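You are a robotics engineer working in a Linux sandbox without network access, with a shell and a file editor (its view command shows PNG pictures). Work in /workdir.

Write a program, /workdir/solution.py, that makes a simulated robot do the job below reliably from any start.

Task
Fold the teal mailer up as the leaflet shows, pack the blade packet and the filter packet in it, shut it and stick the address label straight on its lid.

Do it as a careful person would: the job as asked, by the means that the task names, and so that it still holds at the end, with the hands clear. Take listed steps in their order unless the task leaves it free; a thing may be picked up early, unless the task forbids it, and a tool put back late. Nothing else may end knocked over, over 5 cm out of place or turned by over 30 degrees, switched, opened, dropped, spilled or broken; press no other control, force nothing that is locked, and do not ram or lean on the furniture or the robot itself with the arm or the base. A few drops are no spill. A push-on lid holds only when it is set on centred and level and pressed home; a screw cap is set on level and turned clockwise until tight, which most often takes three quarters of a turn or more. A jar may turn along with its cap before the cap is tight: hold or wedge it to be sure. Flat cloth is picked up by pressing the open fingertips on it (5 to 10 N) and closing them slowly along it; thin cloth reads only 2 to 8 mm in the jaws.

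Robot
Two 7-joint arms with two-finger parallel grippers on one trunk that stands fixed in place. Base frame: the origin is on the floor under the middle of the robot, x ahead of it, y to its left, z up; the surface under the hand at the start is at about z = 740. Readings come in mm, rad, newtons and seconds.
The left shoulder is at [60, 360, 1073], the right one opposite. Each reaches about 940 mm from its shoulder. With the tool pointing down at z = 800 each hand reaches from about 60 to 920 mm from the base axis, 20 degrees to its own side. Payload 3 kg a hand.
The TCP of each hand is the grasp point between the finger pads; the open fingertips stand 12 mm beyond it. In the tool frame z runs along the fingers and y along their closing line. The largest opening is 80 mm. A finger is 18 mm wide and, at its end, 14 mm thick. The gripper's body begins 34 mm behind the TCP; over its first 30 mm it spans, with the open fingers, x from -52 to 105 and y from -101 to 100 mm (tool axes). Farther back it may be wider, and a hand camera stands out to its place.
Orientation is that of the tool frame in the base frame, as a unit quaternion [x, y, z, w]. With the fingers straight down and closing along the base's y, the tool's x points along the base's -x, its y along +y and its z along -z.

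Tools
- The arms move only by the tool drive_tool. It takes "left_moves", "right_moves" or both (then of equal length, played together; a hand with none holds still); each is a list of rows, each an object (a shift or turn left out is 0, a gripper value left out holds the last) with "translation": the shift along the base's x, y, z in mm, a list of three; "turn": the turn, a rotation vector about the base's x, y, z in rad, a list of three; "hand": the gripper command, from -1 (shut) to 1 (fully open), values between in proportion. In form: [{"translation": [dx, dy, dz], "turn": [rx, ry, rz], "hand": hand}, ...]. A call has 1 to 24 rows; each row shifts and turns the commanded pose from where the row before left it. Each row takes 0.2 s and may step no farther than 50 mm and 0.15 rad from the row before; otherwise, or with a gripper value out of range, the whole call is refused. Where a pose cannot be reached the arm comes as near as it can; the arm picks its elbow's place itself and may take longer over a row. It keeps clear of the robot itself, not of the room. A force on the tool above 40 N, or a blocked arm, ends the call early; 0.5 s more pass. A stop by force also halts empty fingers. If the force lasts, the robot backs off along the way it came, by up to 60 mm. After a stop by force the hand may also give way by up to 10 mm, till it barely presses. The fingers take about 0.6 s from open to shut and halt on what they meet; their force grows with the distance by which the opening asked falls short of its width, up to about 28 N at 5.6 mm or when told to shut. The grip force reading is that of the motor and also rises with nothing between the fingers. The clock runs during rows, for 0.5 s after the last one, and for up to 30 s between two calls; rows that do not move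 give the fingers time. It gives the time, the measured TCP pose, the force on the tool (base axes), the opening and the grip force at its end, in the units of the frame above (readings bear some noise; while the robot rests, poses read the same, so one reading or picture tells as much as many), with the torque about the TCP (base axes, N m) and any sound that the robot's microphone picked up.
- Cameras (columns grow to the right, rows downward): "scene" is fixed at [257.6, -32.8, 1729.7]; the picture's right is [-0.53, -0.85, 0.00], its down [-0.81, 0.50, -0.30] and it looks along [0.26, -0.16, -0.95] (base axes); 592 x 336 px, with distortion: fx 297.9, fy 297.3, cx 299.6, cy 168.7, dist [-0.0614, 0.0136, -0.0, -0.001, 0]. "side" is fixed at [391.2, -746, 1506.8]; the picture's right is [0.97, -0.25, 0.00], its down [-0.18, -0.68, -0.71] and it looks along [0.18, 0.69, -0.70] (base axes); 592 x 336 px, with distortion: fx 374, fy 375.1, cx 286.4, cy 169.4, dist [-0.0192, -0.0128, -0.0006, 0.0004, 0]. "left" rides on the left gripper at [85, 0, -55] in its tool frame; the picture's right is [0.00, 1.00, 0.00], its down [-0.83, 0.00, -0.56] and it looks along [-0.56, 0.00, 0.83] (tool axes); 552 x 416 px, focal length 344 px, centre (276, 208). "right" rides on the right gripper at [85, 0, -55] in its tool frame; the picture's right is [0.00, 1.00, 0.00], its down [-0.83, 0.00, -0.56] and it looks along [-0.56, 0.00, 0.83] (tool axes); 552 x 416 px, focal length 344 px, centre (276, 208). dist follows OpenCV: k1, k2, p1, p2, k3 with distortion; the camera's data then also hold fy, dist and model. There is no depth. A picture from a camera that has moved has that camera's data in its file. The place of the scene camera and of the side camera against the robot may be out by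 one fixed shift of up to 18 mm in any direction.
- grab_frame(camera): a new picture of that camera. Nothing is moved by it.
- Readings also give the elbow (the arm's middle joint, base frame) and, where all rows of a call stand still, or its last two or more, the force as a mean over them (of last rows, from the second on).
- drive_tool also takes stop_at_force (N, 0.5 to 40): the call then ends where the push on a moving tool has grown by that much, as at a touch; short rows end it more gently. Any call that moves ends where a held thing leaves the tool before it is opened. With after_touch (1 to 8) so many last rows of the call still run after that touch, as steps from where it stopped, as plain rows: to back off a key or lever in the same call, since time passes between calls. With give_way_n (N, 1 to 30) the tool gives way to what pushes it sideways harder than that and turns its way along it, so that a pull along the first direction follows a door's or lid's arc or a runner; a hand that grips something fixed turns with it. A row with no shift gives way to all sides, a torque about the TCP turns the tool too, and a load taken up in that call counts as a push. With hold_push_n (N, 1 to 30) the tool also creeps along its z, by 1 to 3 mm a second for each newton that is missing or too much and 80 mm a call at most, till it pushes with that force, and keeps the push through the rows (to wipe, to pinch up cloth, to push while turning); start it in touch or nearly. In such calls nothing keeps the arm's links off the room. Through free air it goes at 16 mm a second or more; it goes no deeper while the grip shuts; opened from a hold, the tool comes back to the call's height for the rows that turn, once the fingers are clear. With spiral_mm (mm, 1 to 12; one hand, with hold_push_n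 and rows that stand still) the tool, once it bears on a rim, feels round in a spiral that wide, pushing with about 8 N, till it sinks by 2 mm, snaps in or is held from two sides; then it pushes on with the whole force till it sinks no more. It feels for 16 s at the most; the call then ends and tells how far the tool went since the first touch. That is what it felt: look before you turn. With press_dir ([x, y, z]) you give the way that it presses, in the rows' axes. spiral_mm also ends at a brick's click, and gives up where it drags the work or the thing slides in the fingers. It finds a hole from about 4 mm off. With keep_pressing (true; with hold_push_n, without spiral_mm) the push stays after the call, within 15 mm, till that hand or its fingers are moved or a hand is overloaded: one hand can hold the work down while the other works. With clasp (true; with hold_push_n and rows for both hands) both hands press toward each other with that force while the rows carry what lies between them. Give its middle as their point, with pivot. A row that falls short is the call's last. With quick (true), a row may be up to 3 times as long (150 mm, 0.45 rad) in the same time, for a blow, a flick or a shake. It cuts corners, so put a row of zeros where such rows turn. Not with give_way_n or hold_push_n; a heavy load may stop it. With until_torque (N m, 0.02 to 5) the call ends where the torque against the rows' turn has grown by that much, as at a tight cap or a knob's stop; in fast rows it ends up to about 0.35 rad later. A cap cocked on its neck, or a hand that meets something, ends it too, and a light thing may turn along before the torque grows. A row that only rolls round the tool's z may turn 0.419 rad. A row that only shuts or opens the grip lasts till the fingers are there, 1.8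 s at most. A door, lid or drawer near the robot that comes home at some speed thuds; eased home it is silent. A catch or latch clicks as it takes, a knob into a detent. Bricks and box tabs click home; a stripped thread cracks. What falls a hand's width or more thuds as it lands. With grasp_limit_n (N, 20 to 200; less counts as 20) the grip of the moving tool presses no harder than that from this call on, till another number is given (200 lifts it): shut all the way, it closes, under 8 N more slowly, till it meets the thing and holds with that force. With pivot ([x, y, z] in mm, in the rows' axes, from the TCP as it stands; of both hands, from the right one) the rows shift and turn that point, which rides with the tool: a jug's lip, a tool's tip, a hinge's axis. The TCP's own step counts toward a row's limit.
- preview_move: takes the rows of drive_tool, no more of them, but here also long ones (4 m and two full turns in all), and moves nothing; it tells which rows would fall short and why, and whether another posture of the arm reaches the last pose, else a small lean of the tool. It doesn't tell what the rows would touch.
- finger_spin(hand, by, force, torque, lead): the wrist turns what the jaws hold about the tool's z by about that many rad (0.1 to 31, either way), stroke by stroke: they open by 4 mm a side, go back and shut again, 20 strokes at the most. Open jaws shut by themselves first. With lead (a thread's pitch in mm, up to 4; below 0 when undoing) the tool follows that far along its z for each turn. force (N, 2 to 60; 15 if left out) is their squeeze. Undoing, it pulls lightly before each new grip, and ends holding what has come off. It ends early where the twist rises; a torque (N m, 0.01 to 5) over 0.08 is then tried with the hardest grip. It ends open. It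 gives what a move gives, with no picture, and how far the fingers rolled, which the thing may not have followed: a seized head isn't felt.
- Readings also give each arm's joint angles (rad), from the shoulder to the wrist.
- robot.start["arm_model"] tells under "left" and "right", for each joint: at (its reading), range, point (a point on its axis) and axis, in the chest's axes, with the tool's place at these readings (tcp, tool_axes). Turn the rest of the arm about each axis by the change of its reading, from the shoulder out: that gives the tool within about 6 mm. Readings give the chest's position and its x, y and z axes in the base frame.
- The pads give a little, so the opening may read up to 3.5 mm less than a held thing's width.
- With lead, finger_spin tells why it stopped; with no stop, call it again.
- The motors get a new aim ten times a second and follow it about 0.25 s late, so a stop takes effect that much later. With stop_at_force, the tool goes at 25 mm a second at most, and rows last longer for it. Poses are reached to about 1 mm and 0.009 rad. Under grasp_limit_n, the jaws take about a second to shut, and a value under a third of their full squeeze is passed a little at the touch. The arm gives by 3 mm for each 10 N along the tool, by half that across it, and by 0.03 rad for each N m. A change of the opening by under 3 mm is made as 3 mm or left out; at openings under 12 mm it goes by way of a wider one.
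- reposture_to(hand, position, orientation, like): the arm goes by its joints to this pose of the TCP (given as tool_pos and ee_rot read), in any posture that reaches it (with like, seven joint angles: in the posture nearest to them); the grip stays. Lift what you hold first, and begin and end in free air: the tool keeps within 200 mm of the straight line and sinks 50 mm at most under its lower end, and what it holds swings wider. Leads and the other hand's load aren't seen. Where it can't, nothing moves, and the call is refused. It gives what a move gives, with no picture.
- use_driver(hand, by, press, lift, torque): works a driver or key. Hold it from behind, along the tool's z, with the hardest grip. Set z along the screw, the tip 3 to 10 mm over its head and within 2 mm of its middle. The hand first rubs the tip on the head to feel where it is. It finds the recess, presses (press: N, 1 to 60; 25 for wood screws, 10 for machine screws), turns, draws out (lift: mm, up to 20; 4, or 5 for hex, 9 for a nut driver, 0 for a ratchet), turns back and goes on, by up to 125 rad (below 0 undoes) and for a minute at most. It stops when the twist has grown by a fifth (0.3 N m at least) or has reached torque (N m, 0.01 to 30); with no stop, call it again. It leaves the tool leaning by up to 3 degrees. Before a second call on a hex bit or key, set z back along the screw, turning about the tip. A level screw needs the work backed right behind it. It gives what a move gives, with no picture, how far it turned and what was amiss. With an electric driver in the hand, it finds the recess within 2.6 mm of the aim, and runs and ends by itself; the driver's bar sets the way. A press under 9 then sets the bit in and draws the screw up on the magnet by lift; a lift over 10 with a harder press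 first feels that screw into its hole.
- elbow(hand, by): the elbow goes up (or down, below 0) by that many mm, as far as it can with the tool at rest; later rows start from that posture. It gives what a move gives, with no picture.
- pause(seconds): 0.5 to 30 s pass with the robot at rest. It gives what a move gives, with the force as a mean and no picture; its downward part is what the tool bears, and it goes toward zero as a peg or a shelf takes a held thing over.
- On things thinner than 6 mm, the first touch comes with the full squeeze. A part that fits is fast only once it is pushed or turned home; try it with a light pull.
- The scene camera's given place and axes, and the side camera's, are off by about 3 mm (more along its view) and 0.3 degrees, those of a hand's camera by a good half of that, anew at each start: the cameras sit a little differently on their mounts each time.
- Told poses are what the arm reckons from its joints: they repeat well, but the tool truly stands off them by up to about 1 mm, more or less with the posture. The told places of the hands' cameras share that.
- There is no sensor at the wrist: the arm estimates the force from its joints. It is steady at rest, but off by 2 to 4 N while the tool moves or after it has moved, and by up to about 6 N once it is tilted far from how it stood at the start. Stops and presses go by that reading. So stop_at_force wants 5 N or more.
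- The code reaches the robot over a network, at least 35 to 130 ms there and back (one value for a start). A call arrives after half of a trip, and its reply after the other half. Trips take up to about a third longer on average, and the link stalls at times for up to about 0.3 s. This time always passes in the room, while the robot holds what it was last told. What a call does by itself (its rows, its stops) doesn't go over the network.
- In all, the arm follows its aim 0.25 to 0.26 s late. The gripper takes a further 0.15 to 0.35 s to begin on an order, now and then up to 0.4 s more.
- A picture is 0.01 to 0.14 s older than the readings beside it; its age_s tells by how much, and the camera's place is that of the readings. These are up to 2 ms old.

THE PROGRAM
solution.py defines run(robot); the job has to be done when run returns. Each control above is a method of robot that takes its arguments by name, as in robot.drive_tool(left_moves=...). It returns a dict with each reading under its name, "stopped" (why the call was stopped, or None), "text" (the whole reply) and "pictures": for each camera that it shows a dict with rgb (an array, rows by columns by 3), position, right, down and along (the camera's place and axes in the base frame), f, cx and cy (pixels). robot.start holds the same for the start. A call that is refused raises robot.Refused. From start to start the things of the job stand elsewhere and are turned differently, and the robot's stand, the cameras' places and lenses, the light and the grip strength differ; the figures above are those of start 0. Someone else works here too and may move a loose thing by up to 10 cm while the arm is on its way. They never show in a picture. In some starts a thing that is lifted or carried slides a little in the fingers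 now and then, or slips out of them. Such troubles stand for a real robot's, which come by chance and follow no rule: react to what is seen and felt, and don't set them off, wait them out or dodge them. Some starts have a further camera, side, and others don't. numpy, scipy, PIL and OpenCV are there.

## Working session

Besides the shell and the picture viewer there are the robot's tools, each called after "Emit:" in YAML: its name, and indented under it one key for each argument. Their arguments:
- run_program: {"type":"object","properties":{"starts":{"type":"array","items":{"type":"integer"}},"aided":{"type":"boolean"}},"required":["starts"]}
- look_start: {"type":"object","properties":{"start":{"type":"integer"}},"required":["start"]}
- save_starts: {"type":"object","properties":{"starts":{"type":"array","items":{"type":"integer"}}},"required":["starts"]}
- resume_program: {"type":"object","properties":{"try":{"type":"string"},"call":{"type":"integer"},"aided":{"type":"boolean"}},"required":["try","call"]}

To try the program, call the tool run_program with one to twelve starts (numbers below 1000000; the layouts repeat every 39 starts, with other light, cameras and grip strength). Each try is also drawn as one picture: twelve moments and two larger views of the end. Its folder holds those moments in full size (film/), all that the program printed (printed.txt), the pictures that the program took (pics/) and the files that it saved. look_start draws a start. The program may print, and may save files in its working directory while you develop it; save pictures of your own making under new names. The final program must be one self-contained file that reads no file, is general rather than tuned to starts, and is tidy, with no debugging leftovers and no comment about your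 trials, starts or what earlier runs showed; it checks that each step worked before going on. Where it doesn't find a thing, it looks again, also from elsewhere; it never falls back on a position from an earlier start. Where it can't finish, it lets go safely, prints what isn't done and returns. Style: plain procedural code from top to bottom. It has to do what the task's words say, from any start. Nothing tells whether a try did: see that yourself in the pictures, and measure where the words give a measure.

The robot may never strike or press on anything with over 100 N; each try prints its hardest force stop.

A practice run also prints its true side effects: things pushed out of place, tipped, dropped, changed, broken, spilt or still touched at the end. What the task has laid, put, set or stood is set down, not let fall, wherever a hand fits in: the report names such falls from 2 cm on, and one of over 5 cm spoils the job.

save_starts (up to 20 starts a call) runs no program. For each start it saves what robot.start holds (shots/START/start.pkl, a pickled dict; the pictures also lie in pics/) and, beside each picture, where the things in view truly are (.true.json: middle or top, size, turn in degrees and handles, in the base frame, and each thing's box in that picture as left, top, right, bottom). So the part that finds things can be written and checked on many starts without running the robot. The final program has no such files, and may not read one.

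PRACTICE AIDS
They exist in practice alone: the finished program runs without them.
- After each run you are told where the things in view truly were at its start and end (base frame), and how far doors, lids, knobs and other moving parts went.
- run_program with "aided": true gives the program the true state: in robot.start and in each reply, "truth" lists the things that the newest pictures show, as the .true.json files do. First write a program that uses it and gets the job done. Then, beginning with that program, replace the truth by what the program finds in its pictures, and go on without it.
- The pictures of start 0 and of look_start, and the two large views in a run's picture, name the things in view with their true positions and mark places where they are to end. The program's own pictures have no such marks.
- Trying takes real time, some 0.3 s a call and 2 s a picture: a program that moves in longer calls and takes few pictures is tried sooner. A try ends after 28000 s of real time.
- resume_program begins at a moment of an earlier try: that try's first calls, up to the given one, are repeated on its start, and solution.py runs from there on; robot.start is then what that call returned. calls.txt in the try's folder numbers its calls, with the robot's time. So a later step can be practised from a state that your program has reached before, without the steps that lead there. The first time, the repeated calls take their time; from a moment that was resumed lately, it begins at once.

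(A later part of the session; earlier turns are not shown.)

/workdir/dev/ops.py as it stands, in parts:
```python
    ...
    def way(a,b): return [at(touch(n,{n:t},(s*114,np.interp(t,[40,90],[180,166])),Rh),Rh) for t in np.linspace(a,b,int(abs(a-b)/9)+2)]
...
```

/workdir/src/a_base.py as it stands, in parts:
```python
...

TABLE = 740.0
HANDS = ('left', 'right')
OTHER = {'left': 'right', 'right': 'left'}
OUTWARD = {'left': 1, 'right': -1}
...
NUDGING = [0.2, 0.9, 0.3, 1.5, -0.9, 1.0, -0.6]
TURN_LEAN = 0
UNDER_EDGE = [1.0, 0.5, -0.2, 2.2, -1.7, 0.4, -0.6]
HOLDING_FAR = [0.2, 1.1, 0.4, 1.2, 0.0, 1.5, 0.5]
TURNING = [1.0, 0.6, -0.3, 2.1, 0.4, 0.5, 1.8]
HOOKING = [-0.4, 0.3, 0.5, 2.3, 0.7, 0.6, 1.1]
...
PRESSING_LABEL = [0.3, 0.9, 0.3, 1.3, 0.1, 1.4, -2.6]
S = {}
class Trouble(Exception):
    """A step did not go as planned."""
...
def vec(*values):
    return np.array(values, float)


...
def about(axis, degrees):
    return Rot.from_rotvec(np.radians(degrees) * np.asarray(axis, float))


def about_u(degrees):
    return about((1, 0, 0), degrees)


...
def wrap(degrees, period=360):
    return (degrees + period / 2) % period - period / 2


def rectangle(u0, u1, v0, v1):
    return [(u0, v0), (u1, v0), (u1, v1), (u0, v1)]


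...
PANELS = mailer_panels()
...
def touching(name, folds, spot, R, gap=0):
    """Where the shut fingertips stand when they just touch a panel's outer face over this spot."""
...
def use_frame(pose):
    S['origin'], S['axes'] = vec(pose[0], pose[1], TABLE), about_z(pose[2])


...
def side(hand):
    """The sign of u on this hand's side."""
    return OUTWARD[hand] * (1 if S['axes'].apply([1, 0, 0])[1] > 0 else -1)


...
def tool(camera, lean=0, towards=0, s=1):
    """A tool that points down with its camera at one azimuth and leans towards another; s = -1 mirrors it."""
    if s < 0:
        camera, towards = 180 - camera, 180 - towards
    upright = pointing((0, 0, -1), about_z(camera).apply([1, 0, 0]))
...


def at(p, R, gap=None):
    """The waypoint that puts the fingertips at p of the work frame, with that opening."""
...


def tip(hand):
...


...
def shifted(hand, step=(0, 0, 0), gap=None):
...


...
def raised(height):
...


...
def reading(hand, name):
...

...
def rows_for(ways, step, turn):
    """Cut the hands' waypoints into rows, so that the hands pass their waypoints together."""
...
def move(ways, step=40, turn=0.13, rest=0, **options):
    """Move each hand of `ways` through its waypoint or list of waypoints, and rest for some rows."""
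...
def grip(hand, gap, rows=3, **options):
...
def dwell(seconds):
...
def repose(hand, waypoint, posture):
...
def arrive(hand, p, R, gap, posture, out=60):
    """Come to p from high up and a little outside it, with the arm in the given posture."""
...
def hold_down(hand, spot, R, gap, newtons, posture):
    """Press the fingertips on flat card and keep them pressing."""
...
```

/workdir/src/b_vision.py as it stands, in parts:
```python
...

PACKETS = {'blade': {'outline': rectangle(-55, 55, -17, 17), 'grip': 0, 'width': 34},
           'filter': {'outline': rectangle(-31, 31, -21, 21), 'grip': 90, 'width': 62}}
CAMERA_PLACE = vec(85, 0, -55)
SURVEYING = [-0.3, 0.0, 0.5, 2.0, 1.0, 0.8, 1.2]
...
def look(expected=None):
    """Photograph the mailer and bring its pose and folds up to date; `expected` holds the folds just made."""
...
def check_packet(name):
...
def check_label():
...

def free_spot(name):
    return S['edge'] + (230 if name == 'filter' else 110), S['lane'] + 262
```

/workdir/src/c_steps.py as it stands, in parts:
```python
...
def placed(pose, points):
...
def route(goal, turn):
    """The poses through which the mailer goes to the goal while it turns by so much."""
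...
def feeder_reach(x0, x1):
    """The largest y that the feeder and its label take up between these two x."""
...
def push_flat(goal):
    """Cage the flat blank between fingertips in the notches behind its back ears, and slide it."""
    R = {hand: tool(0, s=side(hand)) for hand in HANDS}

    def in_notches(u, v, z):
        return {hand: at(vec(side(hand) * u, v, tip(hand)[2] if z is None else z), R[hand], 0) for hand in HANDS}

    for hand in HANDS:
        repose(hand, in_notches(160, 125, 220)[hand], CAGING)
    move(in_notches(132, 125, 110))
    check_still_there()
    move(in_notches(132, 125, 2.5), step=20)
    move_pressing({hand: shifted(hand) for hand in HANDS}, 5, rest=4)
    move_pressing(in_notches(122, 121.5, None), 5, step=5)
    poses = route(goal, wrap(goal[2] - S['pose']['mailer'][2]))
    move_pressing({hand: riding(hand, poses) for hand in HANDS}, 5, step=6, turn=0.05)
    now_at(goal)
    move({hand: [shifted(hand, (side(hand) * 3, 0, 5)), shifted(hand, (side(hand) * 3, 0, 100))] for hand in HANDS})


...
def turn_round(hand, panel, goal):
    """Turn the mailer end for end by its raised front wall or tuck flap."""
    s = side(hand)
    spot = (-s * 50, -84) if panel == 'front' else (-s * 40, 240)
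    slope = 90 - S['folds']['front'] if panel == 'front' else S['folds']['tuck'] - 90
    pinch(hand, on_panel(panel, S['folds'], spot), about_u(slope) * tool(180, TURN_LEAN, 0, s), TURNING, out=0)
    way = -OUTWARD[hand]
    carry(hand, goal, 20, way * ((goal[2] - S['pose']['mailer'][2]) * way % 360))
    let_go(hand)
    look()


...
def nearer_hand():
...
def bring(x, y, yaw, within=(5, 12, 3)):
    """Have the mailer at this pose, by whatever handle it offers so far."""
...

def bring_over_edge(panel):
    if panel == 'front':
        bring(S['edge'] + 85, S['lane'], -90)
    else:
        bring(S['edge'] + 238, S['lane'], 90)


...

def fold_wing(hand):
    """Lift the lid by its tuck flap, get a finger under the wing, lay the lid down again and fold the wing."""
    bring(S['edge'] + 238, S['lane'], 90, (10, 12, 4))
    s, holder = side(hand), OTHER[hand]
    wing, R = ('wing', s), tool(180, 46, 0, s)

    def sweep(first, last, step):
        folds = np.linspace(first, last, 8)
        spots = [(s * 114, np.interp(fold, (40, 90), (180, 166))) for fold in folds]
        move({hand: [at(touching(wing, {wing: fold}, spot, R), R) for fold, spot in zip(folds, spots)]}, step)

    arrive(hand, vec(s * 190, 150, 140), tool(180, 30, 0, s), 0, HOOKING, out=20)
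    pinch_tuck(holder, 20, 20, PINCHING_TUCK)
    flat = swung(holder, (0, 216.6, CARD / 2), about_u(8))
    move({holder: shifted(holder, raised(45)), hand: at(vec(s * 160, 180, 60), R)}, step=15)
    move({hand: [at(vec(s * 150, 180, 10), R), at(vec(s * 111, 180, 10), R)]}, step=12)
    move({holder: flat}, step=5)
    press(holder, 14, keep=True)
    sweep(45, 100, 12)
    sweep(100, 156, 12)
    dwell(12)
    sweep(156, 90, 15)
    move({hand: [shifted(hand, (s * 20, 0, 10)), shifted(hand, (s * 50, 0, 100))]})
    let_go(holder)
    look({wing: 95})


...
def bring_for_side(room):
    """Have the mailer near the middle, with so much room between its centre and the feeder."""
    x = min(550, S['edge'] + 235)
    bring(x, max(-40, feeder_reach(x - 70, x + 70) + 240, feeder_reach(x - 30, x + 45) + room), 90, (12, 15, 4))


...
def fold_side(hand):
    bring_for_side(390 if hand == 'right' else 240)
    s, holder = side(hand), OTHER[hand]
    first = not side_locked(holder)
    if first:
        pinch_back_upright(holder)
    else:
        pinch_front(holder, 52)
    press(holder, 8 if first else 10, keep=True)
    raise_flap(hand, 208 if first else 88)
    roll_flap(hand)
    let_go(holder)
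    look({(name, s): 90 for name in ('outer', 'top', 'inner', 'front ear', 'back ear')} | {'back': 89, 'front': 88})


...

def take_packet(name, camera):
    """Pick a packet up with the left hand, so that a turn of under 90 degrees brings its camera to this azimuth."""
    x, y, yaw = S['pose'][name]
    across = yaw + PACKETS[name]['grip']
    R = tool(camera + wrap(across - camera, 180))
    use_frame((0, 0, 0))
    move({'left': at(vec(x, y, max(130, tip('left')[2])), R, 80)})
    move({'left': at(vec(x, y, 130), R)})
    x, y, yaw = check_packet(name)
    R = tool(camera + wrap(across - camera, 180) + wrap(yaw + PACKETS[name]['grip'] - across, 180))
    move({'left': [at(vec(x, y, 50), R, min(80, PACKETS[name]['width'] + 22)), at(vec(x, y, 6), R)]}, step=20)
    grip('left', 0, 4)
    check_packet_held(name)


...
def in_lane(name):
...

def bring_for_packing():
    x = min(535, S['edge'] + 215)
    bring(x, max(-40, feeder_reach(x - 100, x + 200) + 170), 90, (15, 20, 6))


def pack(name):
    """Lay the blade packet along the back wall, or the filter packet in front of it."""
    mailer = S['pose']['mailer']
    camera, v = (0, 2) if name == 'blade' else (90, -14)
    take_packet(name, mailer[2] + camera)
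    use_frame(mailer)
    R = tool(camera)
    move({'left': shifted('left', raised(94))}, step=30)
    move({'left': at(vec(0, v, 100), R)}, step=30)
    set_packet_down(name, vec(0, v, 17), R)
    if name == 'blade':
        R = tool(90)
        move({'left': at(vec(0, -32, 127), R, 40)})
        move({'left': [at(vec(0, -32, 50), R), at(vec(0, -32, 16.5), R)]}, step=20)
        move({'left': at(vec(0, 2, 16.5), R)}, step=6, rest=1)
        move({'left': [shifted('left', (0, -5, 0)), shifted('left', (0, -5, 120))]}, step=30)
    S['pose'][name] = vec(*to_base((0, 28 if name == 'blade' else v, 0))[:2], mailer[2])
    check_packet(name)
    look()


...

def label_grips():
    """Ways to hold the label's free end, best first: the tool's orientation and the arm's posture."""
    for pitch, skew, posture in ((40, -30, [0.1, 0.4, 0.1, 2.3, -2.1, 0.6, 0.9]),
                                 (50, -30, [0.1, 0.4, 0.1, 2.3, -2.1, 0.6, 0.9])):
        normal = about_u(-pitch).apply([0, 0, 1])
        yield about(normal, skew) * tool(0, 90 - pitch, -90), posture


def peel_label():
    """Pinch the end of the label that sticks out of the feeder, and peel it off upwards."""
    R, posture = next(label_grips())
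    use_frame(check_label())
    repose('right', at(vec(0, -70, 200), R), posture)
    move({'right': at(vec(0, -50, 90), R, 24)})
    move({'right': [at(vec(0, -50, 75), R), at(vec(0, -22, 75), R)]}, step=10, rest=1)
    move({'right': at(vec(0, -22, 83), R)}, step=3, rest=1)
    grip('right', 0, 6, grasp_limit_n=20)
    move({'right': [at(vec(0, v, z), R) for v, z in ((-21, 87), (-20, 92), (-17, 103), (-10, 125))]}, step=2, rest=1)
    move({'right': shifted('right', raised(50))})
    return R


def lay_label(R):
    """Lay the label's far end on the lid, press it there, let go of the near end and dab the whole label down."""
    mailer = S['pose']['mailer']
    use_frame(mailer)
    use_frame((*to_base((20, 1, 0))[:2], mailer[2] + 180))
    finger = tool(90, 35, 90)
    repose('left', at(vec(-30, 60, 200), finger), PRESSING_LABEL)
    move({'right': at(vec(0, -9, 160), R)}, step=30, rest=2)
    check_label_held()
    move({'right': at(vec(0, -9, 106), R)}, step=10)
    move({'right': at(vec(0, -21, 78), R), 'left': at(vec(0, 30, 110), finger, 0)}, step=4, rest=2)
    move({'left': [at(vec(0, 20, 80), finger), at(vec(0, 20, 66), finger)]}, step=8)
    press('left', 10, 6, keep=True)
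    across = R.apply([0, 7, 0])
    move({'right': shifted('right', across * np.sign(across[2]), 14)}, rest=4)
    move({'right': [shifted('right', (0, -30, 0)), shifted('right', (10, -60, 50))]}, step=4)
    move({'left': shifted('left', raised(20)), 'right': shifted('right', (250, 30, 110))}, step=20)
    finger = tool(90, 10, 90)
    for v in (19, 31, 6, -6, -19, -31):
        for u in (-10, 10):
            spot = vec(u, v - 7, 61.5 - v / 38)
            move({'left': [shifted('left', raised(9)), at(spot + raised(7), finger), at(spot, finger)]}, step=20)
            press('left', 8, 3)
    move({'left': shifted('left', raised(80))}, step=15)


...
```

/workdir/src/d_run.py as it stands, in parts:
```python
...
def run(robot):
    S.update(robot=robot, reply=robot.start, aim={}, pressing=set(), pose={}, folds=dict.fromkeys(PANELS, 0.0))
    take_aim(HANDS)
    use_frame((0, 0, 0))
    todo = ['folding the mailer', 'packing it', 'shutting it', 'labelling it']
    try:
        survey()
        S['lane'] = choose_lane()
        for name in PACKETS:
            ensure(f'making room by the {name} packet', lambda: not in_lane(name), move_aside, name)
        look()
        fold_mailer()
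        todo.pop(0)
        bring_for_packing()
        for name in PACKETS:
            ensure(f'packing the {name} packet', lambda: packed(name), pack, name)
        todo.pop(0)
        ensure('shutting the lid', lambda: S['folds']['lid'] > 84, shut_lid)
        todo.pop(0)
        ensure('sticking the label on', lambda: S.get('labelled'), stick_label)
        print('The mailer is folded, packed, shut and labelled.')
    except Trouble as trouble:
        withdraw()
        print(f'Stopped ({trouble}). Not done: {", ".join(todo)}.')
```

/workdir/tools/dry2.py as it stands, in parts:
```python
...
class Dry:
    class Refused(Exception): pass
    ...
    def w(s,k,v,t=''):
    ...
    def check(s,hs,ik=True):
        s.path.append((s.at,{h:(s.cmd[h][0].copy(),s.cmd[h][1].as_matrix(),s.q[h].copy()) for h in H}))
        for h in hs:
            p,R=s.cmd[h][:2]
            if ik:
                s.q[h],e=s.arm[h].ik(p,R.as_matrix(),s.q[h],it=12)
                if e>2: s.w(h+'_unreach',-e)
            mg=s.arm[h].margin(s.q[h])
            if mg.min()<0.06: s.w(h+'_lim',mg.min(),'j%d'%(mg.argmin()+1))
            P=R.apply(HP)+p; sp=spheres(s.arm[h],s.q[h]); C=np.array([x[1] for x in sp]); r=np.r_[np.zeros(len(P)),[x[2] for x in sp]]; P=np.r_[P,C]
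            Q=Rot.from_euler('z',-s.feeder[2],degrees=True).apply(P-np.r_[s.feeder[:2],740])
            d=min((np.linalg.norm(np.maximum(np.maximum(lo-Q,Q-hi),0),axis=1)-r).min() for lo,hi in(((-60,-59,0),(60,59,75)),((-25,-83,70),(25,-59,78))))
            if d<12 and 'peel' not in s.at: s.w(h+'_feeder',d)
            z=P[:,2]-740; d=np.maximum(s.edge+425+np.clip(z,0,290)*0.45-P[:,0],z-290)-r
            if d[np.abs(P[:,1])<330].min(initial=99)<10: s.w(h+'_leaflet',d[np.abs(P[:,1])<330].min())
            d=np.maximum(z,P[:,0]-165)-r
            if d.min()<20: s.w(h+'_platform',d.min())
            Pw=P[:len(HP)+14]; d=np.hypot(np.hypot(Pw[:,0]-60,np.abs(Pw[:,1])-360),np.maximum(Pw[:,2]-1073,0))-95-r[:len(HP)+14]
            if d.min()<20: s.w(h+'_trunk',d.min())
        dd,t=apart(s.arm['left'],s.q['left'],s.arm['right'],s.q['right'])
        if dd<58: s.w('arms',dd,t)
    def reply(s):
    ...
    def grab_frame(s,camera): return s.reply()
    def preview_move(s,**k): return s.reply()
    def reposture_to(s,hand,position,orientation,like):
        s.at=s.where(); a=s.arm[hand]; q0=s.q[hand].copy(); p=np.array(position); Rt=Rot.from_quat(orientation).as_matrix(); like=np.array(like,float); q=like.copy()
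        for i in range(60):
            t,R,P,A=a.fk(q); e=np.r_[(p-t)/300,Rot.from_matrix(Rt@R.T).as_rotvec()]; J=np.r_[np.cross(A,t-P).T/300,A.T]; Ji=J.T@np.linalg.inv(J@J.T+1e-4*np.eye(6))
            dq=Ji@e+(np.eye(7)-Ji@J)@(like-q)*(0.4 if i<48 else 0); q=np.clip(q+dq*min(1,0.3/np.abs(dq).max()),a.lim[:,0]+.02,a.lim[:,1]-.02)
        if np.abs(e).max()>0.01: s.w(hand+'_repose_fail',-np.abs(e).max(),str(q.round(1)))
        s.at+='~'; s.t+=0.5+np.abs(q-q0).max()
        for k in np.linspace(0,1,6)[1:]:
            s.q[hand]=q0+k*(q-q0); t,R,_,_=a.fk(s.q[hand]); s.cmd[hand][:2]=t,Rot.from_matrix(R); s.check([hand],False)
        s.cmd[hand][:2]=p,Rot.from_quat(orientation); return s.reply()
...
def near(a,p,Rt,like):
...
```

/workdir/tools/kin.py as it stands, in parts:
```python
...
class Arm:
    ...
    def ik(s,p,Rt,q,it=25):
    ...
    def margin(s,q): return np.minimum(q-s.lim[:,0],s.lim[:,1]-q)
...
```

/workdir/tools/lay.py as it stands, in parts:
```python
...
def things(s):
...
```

```bash
cd /workdir; python3 - <<'E'
s=open('src/a_base.py').read().replace("TURN_LEAN = 0\n","").replace("TURNING = [1.0, 0.6, -0.3, 2.1, 0.4, 0.5, 1.8]","TURNING = [0.3, 0.2, 0.3, 2.3, 0.5, 0.5, 1.7]"); open('src/a_base.py','w').write(s)
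s=open('src/c_steps.py').read().replace("TURN_LEAN","20").replace("spot = (-s * 50, -84) if panel == 'front' else (-s * 40, 240)","spot = (-s * 40, -91) if panel == 'front' else (-s * 30, 247)"); open('src/c_steps.py','w').write(s)
E
(python3 tools/dry2.py 31 9 33 32 28 > /tmp/a.txt &  python3 tools/dry2.py 35 0 29 30 23 > /tmp/b.txt; wait); cat /tmp/a.txt /tmp/b.txt | grep -v "take_packet.*leaflet\|move_aside left_leaf"
```

```text
== 31 edge 465 lane -48 t 802
== 9 edge 265 lane -13 t 799
    fold_at_edge/arrive~ left_lim 0.04 j4
    fold_at_edge/arrive~ left_trunk 7.12 
    fold_at_edge left_platform -18.16 
    fold_at_edge/sweep left_platform 0.88 
    fold_ears/fold_front_ear right_feeder 2.75 
== 33 edge 465 lane 123 t 800
    fold_ears/fold_front_ear right_feeder 0.0 
    stick_label/peel_label~ right_lim 0.06 j5
    stick_label/peel_label right_lim 0.02 j5
    stick_label/lay_label arms 52.0 l5.1/l6.9
    stick_label/look/views_from_both_sides arms 53.0 l5.1/l6.9
== 32 edge 415 lane 71 t 782
== 28 edge 465 lane 26 t 782
    bring/turn_round/carry left_unreach -2.54 
    fold_ears/fold_front_ear right_feeder 6.27 
    fold_side/raise_flap right_feeder 11.2 
== 35 edge 465 lane 88 t 824
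    fold_ears/fold_front_ear right_feeder 3.63 
    fold_side/raise_flap right_feeder 11.27 
== 0 edge 365 lane -60 t 783
== 29 edge 315 lane -60 t 797
    fold_at_edge left_platform 4.86 
    stick_label/peel_label right_repose_fail -0.11 [ 0.3 -0.7 -1.1  3.  -2.8  0.3  0.3]
    stick_label/peel_label~ right_lim 0.02 j5
    stick_label/peel_label~ right_trunk 15.12 
    stick_label/peel_label right_unreach -64.57 
    stick_label/peel_label right_lim 0.0 j5
    stick_label/peel_label right_trunk 3.83 
    stick_label/lay_label right_lim 0.0 j1
    stick_label/lay_label right_unreach -25.19 
== 30 edge 465 lane 124 t 800
    fold_ears/fold_front_ear right_feeder 0.0 
    fold_side/raise_flap right_feeder 9.76 
    stick_label/lay_label arms 55.0 l5.1/l6.9
    stick_label/look/views_from_both_sides arms 55.0 l5.1/l6.9
== 23 edge 465 lane -18 t 774
    bring/turn_round/carry right_unreach -108.18 
    bring/turn_round/carry right_lim 0.0 j4
    bring/turn_round/let_go right_unreach -50.39 
    bring/turn_round/let_go right_lim 0.0 j4
    turn_round/look/views_from_both_sides right_lim 0.05 j4
    pack/take_packet left_unreach -22.2 
    pack left_leaflet -16.5 
```

```bash
cd /workdir; python3 - <<'E'
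s=open('src/c_steps.py').read()
i,j=s.index("def bring_over_edge"),s.index("def fold_wing")
s=s[:i]+'''def bring_over_edge(panel, within=(3, 12, 3)):
    """Have the front wall or the tuck flap overhang the table's edge, and leave room before the robot's stand."""
    end = S['edge'] - min(26, S['edge'] - STAND - 82)
    bring(*((end + 110.3, S['lane'], -90) if panel == 'front' else (end + 267.7, S['lane'], 90)), within)


def fold_at_edge(panel):
    """Fold the front wall or the tuck flap up from below, where it overhangs the table's edge."""
    bring_over_edge(panel)
    holder = nearer_hand()
    hand = OTHER[holder]
    e, hold, end, most = (-1, 28, -110.3, 137) if panel == 'front' else (1, 146.6, 267.7, 176)
    u, R = 32 * side(hand), tool(-90 * e, 44, 90 * e)
    low = R if S['edge'] > STAND + 125 else tool(-90 * e, 37, 90 * e)

    def under(fold):
        turned = low if fold < 10 else R
        return touching(panel, {panel: fold}, (u, end - e * np.interp(fold, (0, 25), (5, 11))), turned), turned

    def sweep(folds, step):
        move({hand: [at(*under(fold)) for fold in folds]}, step, rest=2)

    entry = under(0)[0] + (0, 4 * e, 0)
    arrive(hand, entry + low.apply([0, 0, -110]), low, 0, UNDER_EDGE)
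    hold_down(holder, (12 * side(holder), hold), tool(90 * e, 42, -90 * e), 80, 24, HOLDING_FAR)
    move({hand: at(entry, low)}, step=12)
    sweep(np.linspace(0, 60, 9), 8)
    sweep(np.linspace(60, most, 13), 10)
    if panel == 'front':
        sweep((145, 152, 159, 163), 2.5)
    dwell(16)
    sweep(np.linspace(max(most, 150), 80 if panel == 'front' else 93, 11), 10)
    move({hand: [shifted(hand, (0, 25 * e, 10)), shifted(hand, (40 * side(hand), 40 * e, 120))],
          holder: [shifted(holder, raised(30)), shifted(holder, raised(120))]})
    look({panel: 92, ('front ear', 1): -29, ('front ear', -1): -29} if panel == 'front' else {panel: 104})


'''+s[j:]
s=s.replace("bring(S['edge'] + 238, S['lane'], 90, (10, 12, 4))","bring_over_edge('tuck', (12, 14, 5))")
s=s.replace("feeder_reach(x - 70, x + 70) + 240","feeder_reach(x - 70, x + 130) + 262").replace("390 if hand","395 if hand")
s=s.replace("tool(180, 20, 0, s), TURNING","tool(180, lean, 0, s), TURNING").replace("    slope = 90 - S['folds']['front'] if","    lean = np.interp(S['edge'], (315, 465), (20, 6))\n    slope = 90 - S['folds']['front'] if")
s=s.replace("    poses = route(goal, wrap(goal[2] - S['pose']['mailer'][2]))\n","    poses = route(goal, wrap(goal[2] - S['pose']['mailer'][2]))\n    poses[-1] = goal + (2 * np.sign(goal[0] - [S['pose']['mailer'], *poses][-2][0]), 0, 0)\n")
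s=s.replace("shifted('right', (250, 30, 110))","shifted('right', (290, 30, 110))")
open('src/c_steps.py','w').write(s)
s=open('src/a_base.py').read().replace("TABLE = 740.0\n","TABLE = 740.0\nSTAND = 165.0  # x of the front of the robot's own stand, whose top is level with the table\n"); open('src/a_base.py','w').write(s)
E
cat > /tmp/s.py <<'E'
import sys; sys.path.insert(0,'/workdir/tools')
from dry2 import *
rb=Dry(31); a=rb.arm['right']; G={}; exec(open('src/a_base.py').read(),G); globals().update({k:G[k] for k in('tool','about','about_u','at','vec','use_frame')})
def follow(way,like):
    q,e=near(a,way[0][0],way[0][1].as_matrix(),np.array(like,float)); mg=9
    if e>0.01: return -1,q
    q0=q
    for w0,w1 in zip(way,way[1:]):
        for k in(.33,.66,1):
            q,e=a.ik(w0[0]+k*(w1[0]-w0[0]),w1[1].as_matrix(),q,it=12); mg=min(mg,a.margin(q).min() if e<2 else -e/100)
    return mg,q0
LK={'A':[0.1,0.4,0.1,2.3,-2.1,0.6,0.9],'B':[0.1,0.4,0.1,2.3,2.1,0.6,-2.4],'C':[-1.2,0.7,1.0,2.3,1.8,0.2,-0.7],'D':[-1.0,0.7,1.0,2.3,-1.2,-0.3,-0.7],'E':[0.6,0.4,-0.6,2.3,-2.1,0.6,0.9],'F':[-0.8,0.8,0.6,2.3,2.2,0.6,-2.6]}
def row(pose,pts):
    use_frame(pose); s=''
    for cam,sk in OPT:
        R=about(about_u(-40).apply([0,0,1]),sk)*tool(cam,50,-90); r=[(follow([at(vec(0,*p),R) for p in pts],l)[0],n) for n,l in LK.items()]; m,n=max(r); s+=' %5.2f%s'%(m,n) if m>0 else '    -  '
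    return s
OPT=[(0,-45),(0,-30),(0,-15),(0,15),(0,30),(0,45),(180,-30),(180,15),(180,30),(180,45)]
print(' '*22,*['%6s'%('%d/%d'%o) for o in OPT])
for k in map(int,sys.argv[1:]):
    if k<0:
        for p in((535,-20,-90),(480,-20,-90),(535,45,-90)): print('%-22s'%str(p),row(p,[(-70,200),(-9,160),(-21,78),(-51,78)]))
    else: l=things(k)['address label']; p=(*l['centre'][:2],l['yaw']); print('%2d %-19s'%(k,'%d %d %d'%p),row(p,[(-70,200),(-50,90),(-22,75),(-10,175)]))
E
(python3 /tmp/s.py -1 29 33 8 > /tmp/a.txt & python3 /tmp/s.py 36 35 30 28 2 37 7 > /tmp/b.txt; wait); cat /tmp/a.txt /tmp/b.txt
```

```text
                        0/-45  0/-30  0/-15   0/15   0/30   0/45 180/-30 180/15 180/30 180/45
(535, -20, -90)          1.03E  0.85A  0.69A  0.34A    -      -      -      -      -    0.10B
(480, -20, -90)          0.96A  0.75A  0.59A  0.38A    -      -    0.76B  0.26C    -      -  
(535, 45, -90)           0.91E  1.03E  0.87A  0.51A  0.07A    -      -      -      -      -  
29 458 -462 -66            -      -    0.19C    -    0.30D  0.26D    -    0.21C  0.36C  0.55E
33 640 -256 -54          0.41E  0.07B    -    0.50D  0.28D  0.24D    -    0.61F  0.72E  0.89E
 8 546 -449 -92          0.30F  0.25A  0.09B  0.28C  0.25A    -    0.18F  0.28B  0.31C  0.40B
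                        0/-45  0/-30  0/-15   0/15   0/30   0/45 180/-30 180/15 180/30 180/45
36 549 -392 -101         0.38A  0.28A  0.27A  0.09B  0.26C  0.30A  0.30F  0.06B  0.33C  0.32C
35 574 -268 -89          0.49A  0.39E  0.36A  0.11B  0.23C  0.31C  0.20F  0.00B  0.40C  0.42C
30 651 -228 -112         0.98E  0.89C  0.73C  0.32A  0.03B    -    0.89D  0.35D    -    0.15B
28 558 -330 -114         0.66C  0.47A  0.36A  0.08C    -    0.11C  0.49D  0.11D    -    0.30C
 2 794 -359 -73          0.88E  0.45A  0.31B  0.42D  0.23F  0.33F  0.28C  1.01B  0.95E  0.82B
37 761 -477 -78          0.67E  0.27A  0.26B  0.39D  0.23D  0.29F  0.19C  0.98F  0.98E  0.85E
 7 589 -449 -64          0.10A    -    0.21E  0.40D  0.27D  0.27D    -    0.53E  0.68E  0.87B
```

```bash
cd /workdir; python3 - <<'E'
s=open('src/c_steps.py').read()
i,j=s.index("def take_packet"),s.index("def bring_for_packing")
s=s[:i]+'''def take_packet(name, across, camera, lean=0):
    """Grip a packet across its width (0) or length (90) with the left hand, its camera near this azimuth."""
    use_frame((0, 0, 0))
    x, y, yaw = S['pose'][name]
    camera += wrap(yaw + across - camera, 180)
    R = tool(camera, lean, camera)
    move({'left': at(vec(x, y, max(130, tip('left')[2] - 100)), R, 80)})
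    move({'left': at(vec(x, y, 130), R)})
    x, y, yaw = check_packet(name)
    camera += wrap(yaw + across - camera, 180)
    R, S['width'] = tool(camera, lean, camera), PACKETS[name][across == 0]
    move({'left': [at(vec(x, y, 50), R, min(80, S['width'] + 24)), at(vec(x, y, 6), R)]}, step=20)
    grip('left', 0, 4)
    check_packet_held()


def check_packet_held():
    if abs(reading('left', 'finger_gap') - S['width'] + 1) > 5:
        raise Trouble('the packet is not in the fingers')


def set_packet_down(p, R):
    move({'left': [at(p + raised(35), R), at(p, R)]}, step=15, rest=1)
    check_packet_held()
    grip('left', S['width'] + 7, 4)
    move({'left': shifted('left', raised(115))}, step=30)


def far_back(name):
    return S['pose'][name][0] > S['edge'] + 300


def lies_handy(name):
    """Whether a packet is out of the mailer's way and can be gripped any way round."""
    return placed(S['pose'][name], footprint(name))[:, 1].min() > S['lane'] + 236 and not far_back(name)


def move_aside(name):
    """Lay a packet on bare table beside the lane, with its long side along x."""
    x, y = free_spot(name)
    across = 90 if name == 'filter' and abs(wrap(S['pose'][name][2], 180)) > 45 else 0
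    lean = 12 * far_back(name)
    take_packet(name, across, 180, lean)
    R = tool(180 - across, lean, 180 - across)
    move({'left': shifted('left', raised(36))}, step=20)
    move({'left': at(vec(x, y, 42), R)}, step=30)
    set_packet_down(vec(x, y, 7), R)
    S['pose'][name] = vec(x, y, 0)
    check_packet(name)


'''+s[j:]
s=s.replace("""    camera, v = (0, 2) if name == 'blade' else (90, -14)
    take_packet(name, mailer[2] + camera)
""","""    camera, v = (0, 2) if name == 'blade' else (90, -14)
    take_packet(name, camera, mailer[2] + camera)
""").replace("set_packet_down(name, vec(0, v, 17), R)","set_packet_down(vec(0, v, 17), R)")
i,j=s.index("def label_grips"),s.index("    move({'right': at(vec(0, -50, 90), R, 24)})")
s=s[:i]+'''def in_reach(hand, way):
    rows, _ = rows_for({hand: way}, 1000, 1)
    return 'out of reach' not in S['robot'].preview_move(**{f'{hand}_moves': rows[hand]})['text']


def come_to_label():
    """Find a skew of the right hand and a posture of its arm from which the label can be taken."""
    for skew, posture in LABEL_GRIPS:
        R = about(about_u(-40).apply([0, 0, 1]), skew) * tool(0, 50, -90)
        try:
            repose('right', at(vec(0, -70, 200), R), posture)
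        except Trouble:
            continue
        if in_reach('right', [at(vec(0, v, z), R) for v, z in ((-50, 90), (-50, 72), (-20, 72), (-10, 200))]):
            return R
    raise Trouble('the label is out of reach')


def peel_label():
    """Pinch the end of the label that sticks out of the feeder, and peel it off upwards."""
    use_frame(check_label())
    R = come_to_label()
'''+s[j:]
s=s.replace("move({'right': shifted('right', raised(50))})\n    return R","move({'right': shifted('right', raised(75))})\n    return R")
s=s.replace("""    repose('left', at(vec(-30, 60, 200), finger), PRESSING_LABEL)
""","""    repose('left', at(vec(-30, 60, 200), finger), PRESSING_LABEL)
    repose('right', at(vec(60, -40, 220), R), LABEL_GRIPS[0][1])
""")
open('src/c_steps.py','w').write(s)
s=open('src/a_base.py').read().replace("\nS = {}\n","""# Skews of the right hand at the label's end, each with its posture, best first.
LABEL_GRIPS = [(-30, [0.1, 0.4, 0.1, 2.3, -2.1, 0.6, 0.9]), (-45, [0.6, 0.4, -0.6, 2.3, -2.1, 0.6, 0.9]),
               (15, [-1.0, 0.7, 1.0, 2.3, -1.2, -0.3, -0.7]), (-15, [-1.2, 0.7, 1.0, 2.3, 1.8, 0.2, -0.7]),
               (30, [-1.0, 0.7, 1.0, 2.3, -1.2, -0.3, -0.7])]

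S = {}
"""); open('src/a_base.py','w').write(s)
s=open('src/d_run.py').read().replace("lambda: not in_lane(name)","lambda: lies_handy(name)"); open('src/d_run.py','w').write(s)
s=open('src/b_vision.py').read()
i,j=s.index("PACKETS ="),s.index("CAMERA_PLACE")
s=s[:i]+"PACKETS = {'blade': (110, 34), 'filter': (62, 42)}\n"+s[j:]
i=s.index("def free_spot")
s=s[:i]+'''def footprint(name, margin=0):
    u, v = vec(*PACKETS[name]) / 2 + margin
    return rectangle(-u, u, -v, v)


def free_spot(name):
    """A place beside the lane where a packet and the fingers round it touch neither the blank nor the other packet."""
    other, = set(PACKETS) - {name}
    taken = [cv2.convexHull(placed(S['pose']['mailer'], outline).astype(np.float32)) for *_, outline in PANELS.values()]
    taken.append(placed(S['pose'][other], footprint(other, 8)).astype(np.float32))
    xs = S['edge'] + np.arange(80, 271, 10)
    for y in S['lane'] + np.arange(264, 400, 10):
        for x in xs if name == 'blade' else xs[::-1]:
            spot = placed(vec(x, y, 0), footprint(name, 24)).astype(np.float32)
            if not any(cv2.intersectConvexConvex(spot, shape)[0] > 0 for shape in taken):
                return x, y
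    raise Trouble('there is no room for a packet')

'''
open('src/b_vision.py','w').write(s)
s=open('tools/dry2.py').read()
s=s.replace("    def preview_move(s,**k): return s.reply()\n","""    def preview_move(s,right_moves):
        q=s.q['right']; p,R=s.cmd['right'][:2]; r=s.reply()
        for m in right_moves:
            for k in range(3):
                p=p+np.array(m['translation'])/3; q,e=s.arm['right'].ik(p,R.as_matrix(),q,it=12)
                if e>2 or s.arm['right'].margin(q).min()<0.04: r['text']='out of reach'
        return r
""").replace("        if np.abs(e).max()>0.01: s.w(","        if np.abs(e).max()>0.01 and 'come_to' in s.at: print('   refused',like); raise s.Refused('')\n        if np.abs(e).max()>0.01: s.w(")
s=s.replace("'peel' not in s.at","'peel' not in s.at and 'come_to' not in s.at")
open('tools/dry2.py','w').write(s)
E
(python3 tools/dry2.py $(seq 0 2 38) > /tmp/a.txt 2>&1 &  python3 tools/dry2.py $(seq 1 2 37) > /tmp/b.txt 2>&1; wait); cat /tmp/a.txt /tmp/b.txt | grep -v "take_packet.*leaflet\|move_aside left_leaf" | sed 's/ t [0-9]*$//' | awk '/^==/{printf "%s%s", (p?"\n":" "), $0; p=0; next} {printf "\n%s",$0; p=1}'
```

```text
 == 0 edge 365 lane -60 == 2 edge 465 lane -19
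    turn_round/pinch/arrive right_repose_fail -0.1 [0.6 0.2 0.1 2.1 0.1 0.8 2.1]
    turn_round/pinch/arrive~ right_lim 0.02 j7
    turn_round/pinch/arrive right_lim 0.0 j7
   refused [ 0.1  0.4  0.1  2.3 -2.1  0.6  0.9]
== 4 edge 365 lane -60
    stick_label/lay_label arms 32.0 l5.1/l6.9
    stick_label/look/views_from_both_sides arms 39.0 l5.1/l6.9
== 6 edge 415 lane -11
    turn_round/pinch/arrive~ right_lim 0.02 j7
    turn_round/pinch/arrive right_repose_fail -0.07 [0.5 0.1 0.3 2.3 0.2 0.6 2.1]
    turn_round/pinch/arrive right_lim 0.0 j7
== 8 edge 365 lane -60 == 10 edge 365 lane -21
    fold_at_edge/arrive~ left_trunk 16.0 
== 12 edge 465 lane -27
    turn_round/pinch/arrive right_repose_fail -0.09 [0.6 0.2 0.1 2.2 0.1 0.8 2.1]
    turn_round/pinch/arrive~ right_lim 0.02 j7
    turn_round/pinch/arrive right_lim 0.0 j7
== 14 edge 365 lane -46
    bring_over_edge/bring/push_flat left_leaflet -13.9 
== 16 edge 365 lane -60 == 18 edge 465 lane -11
    turn_round/pinch/arrive right_repose_fail -0.11 [0.7 0.2 0.  2.1 0.1 0.8 2.1]
    turn_round/pinch/arrive~ right_lim 0.02 j7
    turn_round/pinch/arrive right_lim 0.0 j7
== 20 edge 365 lane -60
    bring_over_edge/bring/push_flat left_leaflet 4.63 
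== 22 edge 415 lane 38
    turn_round/pinch/arrive left_repose_fail -0.02 [0.4 0.1 0.3 2.4 0.2 0.6 2.1]
    turn_round/pinch/arrive~ left_lim 0.02 j7
    turn_round/pinch/arrive left_lim 0.03 j7
== 24 edge 415 lane -22
    turn_round/pinch/arrive right_repose_fail -0.05 [0.4 0.1 0.3 2.3 0.2 0.6 2.1]
    turn_round/pinch/arrive~ right_lim 0.02 j7
    turn_round/pinch/arrive right_lim 0.01 j7
    fold_side/raise_flap right_feeder 7.33 
== 26 edge 315 lane -11
    fold_at_edge/arrive~ left_lim 0.03 j4
    fold_at_edge/arrive~ left_trunk 4.78 
    fold_at_edge/arrive left_trunk 15.78 
    fold_at_edge left_platform 19.85 
== 28 edge 465 lane 26
    turn_round/pinch/arrive left_repose_fail -0.1 [0.6 0.2 0.1 2.1 0.1 0.8 2.1]
    turn_round/pinch/arrive~ left_lim 0.02 j7
    turn_round/pinch/arrive left_lim 0.0 j7
== 30 edge 465 lane 124
    fold_ears/fold_back_ear arms 51.0 l5.1/l6.10
== 32 edge 415 lane 71 == 34 edge 415 lane -46
    turn_round/pinch/arrive~ right_lim 0.02 j7
    turn_round/pinch/arrive right_lim 0.04 j7
    pack/look/views_from_both_sides arms 41.0 l5.7/l5.1
== 36 edge 315 lane -60
    bring_over_edge/bring/nudge_from_feeder right_feeder 9.22 
    fold_at_edge left_platform 19.85 
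== 38 edge 365 lane -14
    bring_over_edge/bring/nudge_from_feeder right_feeder 0.0 
    fold_at_edge/arrive~ left_trunk 10.27 
== 1 edge 415 lane 11
    turn_round/pinch/arrive left_repose_fail -0.07 [0.5 0.1 0.3 2.3 0.2 0.6 2.1]
    turn_round/pinch/arrive~ left_lim 0.02 j7
    turn_round/pinch/arrive left_lim 0.0 j7
    fold_side/raise_flap right_feeder 11.38 
   refused [ 0.1  0.4  0.1  2.3 -2.1  0.6  0.9]
== 3 edge 415 lane -55
    turn_round/pinch/arrive~ right_lim 0.04 j7
    stick_label/lay_label arms 32.0 l5.1/l6.9
    stick_label/look/views_from_both_sides arms 39.0 l5.1/l6.9
== 5 edge 415 lane -43
    turn_round/pinch/arrive~ right_lim 0.02 j7
    turn_round/pinch/arrive right_lim 0.04 j7
    fold_side/raise_flap right_feeder 3.08 
   refused [ 0.1  0.4  0.1  2.3 -2.1  0.6  0.9]
== 7 edge 365 lane -60
    stick_label/lay_label arms 32.0 l5.1/l6.9
    stick_label/look/views_from_both_sides arms 39.0 l5.1/l6.9
== 9 edge 265 lane -13
    move_aside/set_packet_down left_lim 0.03 j4
    fold_at_edge/arrive~ left_lim 0.03 j4
    fold_at_edge/arrive~ left_trunk 15.29 
    fold_at_edge left_platform 4.32 
    fold_at_edge/sweep left_platform 8.58 
    pack/take_packet left_lim 0.02 j4
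    pack left_lim 0.02 j4
    stick_label/lay_label right_trunk 2.55 
== 11 edge 465 lane 14
    bring_over_edge/bring/push_flat right_feeder 10.36 
    turn_round/pinch/arrive left_repose_fail -0.11 [0.6 0.2 0.  2.1 0.1 0.8 2.1]
    turn_round/pinch/arrive~ left_lim 0.02 j7
    turn_round/pinch/arrive left_lim 0.0 j7
    fold_side/raise_flap right_feeder 10.92 
== 13 edge 465 lane -60
    turn_round/pinch/arrive right_repose_fail -0.05 [0.4 0.2 0.2 2.2 0.1 0.7 2.1]
    turn_round/pinch/arrive~ right_lim 0.02 j7
    turn_round/pinch/arrive right_lim 0.01 j7
== 15 edge 465 lane 2
    turn_round/pinch/arrive left_repose_fail -0.12 [0.7 0.2 0.  2.1 0.1 0.8 2.1]
    turn_round/pinch/arrive~ left_lim 0.02 j7
    turn_round/pinch/arrive left_lim 0.0 j7
== 17 edge 465 lane 25
    turn_round/pinch/arrive left_repose_fail -0.1 [0.6 0.2 0.1 2.1 0.1 0.8 2.1]
    turn_round/pinch/arrive~ left_lim 0.02 j7
    turn_round/pinch/arrive left_lim 0.0 j7
    stick_label/peel_label/come_to_label~ right_lim 0.06 j5
    stick_label/lay_label arms 32.0 l5.1/l6.9
    stick_label/look/views_from_both_sides arms 39.0 l5.1/l6.9
== 19 edge 465 lane -39
    turn_round/pinch/arrive right_repose_fail -0.08 [0.5 0.2 0.1 2.2 0.1 0.8 2.1]
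    turn_round/pinch/arrive~ right_lim 0.02 j7
    turn_round/pinch/arrive right_lim 0.0 j7
== 21 edge 415 lane -22
    turn_round/pinch/arrive right_repose_fail -0.05 [0.4 0.1 0.3 2.3 0.2 0.6 2.1]
    turn_round/pinch/arrive~ right_lim 0.02 j7
    turn_round/pinch/arrive right_lim 0.01 j7
== 23 edge 465 lane -18
    turn_round/pinch/arrive right_repose_fail -0.1 [0.6 0.2 0.1 2.1 0.1 0.8 2.1]
    turn_round/pinch/arrive~ right_lim 0.02 j7
    turn_round/pinch/arrive right_lim 0.0 j7
   refused [ 0.1  0.4  0.1  2.3 -2.1  0.6  0.9]
== 25 edge 465 lane -60
    turn_round/pinch/arrive right_repose_fail -0.05 [0.4 0.2 0.2 2.2 0.1 0.7 2.1]
    turn_round/pinch/arrive~ right_lim 0.02 j7
    turn_round/pinch/arrive right_lim 0.01 j7
    stick_label/peel_label/come_to_label~ right_lim 0.04 j5
    stick_label/lay_label arms 31.0 l5.1/l6.9
    stick_label/look/views_from_both_sides arms 38.0 l5.1/l6.9
== 27 edge 415 lane -31
    bring_over_edge/bring/push_flat left_leaflet 9.69 
    turn_round/pinch/arrive right_repose_fail -0.03 [0.4 0.1 0.3 2.4 0.2 0.6 2.1]
    turn_round/pinch/arrive~ right_lim 0.02 j7
    turn_round/pinch/arrive right_lim 0.02 j7
    fold_side/raise_flap right_feeder 9.15 
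   refused [ 0.1  0.4  0.1  2.3 -2.1  0.6  0.9]
   refused [ 0.6  0.4 -0.6  2.3 -2.1  0.6  0.9]
   refused [-1.   0.7  1.   2.3 -1.2 -0.3 -0.7]
== 29 edge 315 lane -60
    fold_at_edge left_platform 19.85 
    stick_label/peel_label/come_to_label~ right_lim 0.02 j5
    stick_label/lay_label right_repose_fail -0.33 [ 0.5 -0.   0.   2.5 -2.8  0.3  2.1]
    stick_label/lay_label~ right_feeder 0.0 
    stick_label/lay_label~ right_lim 0.02 j5
    stick_label/lay_label right_unreach -73.04 
    stick_label/lay_label right_lim 0.0 j5
== 31 edge 465 lane -48
    turn_round/pinch/arrive right_repose_fail -0.07 [0.5 0.2 0.1 2.2 0.1 0.7 2.1]
    turn_round/pinch/arrive~ right_lim 0.02 j7
    turn_round/pinch/arrive right_lim 0.0 j7
== 33 edge 465 lane 123
    fold_ears/fold_back_ear arms 48.0 l5.1/l6.10
    stick_label/peel_label/come_to_label~ right_lim 0.06 j5
    stick_label/lay_label arms 24.0 l5.1/l6.9
    stick_label/look/views_from_both_sides arms 31.0 l5.1/l6.9
== 35 edge 465 lane 88
    turn_round/pinch/arrive~ left_lim 0.02 j7
    turn_round/pinch/arrive left_lim 0.04 j7
    fold_ears/fold_back_ear arms 57.0 l5.1/l6.10
== 37 edge 465 lane -60
    turn_round/pinch/arrive right_repose_fail -0.05 [0.4 0.2 0.2 2.2 0.1 0.7 2.1]
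    turn_round/pinch/arrive~ right_lim 0.02 j7
    turn_round/pinch/arrive right_lim 0.01 j7
```

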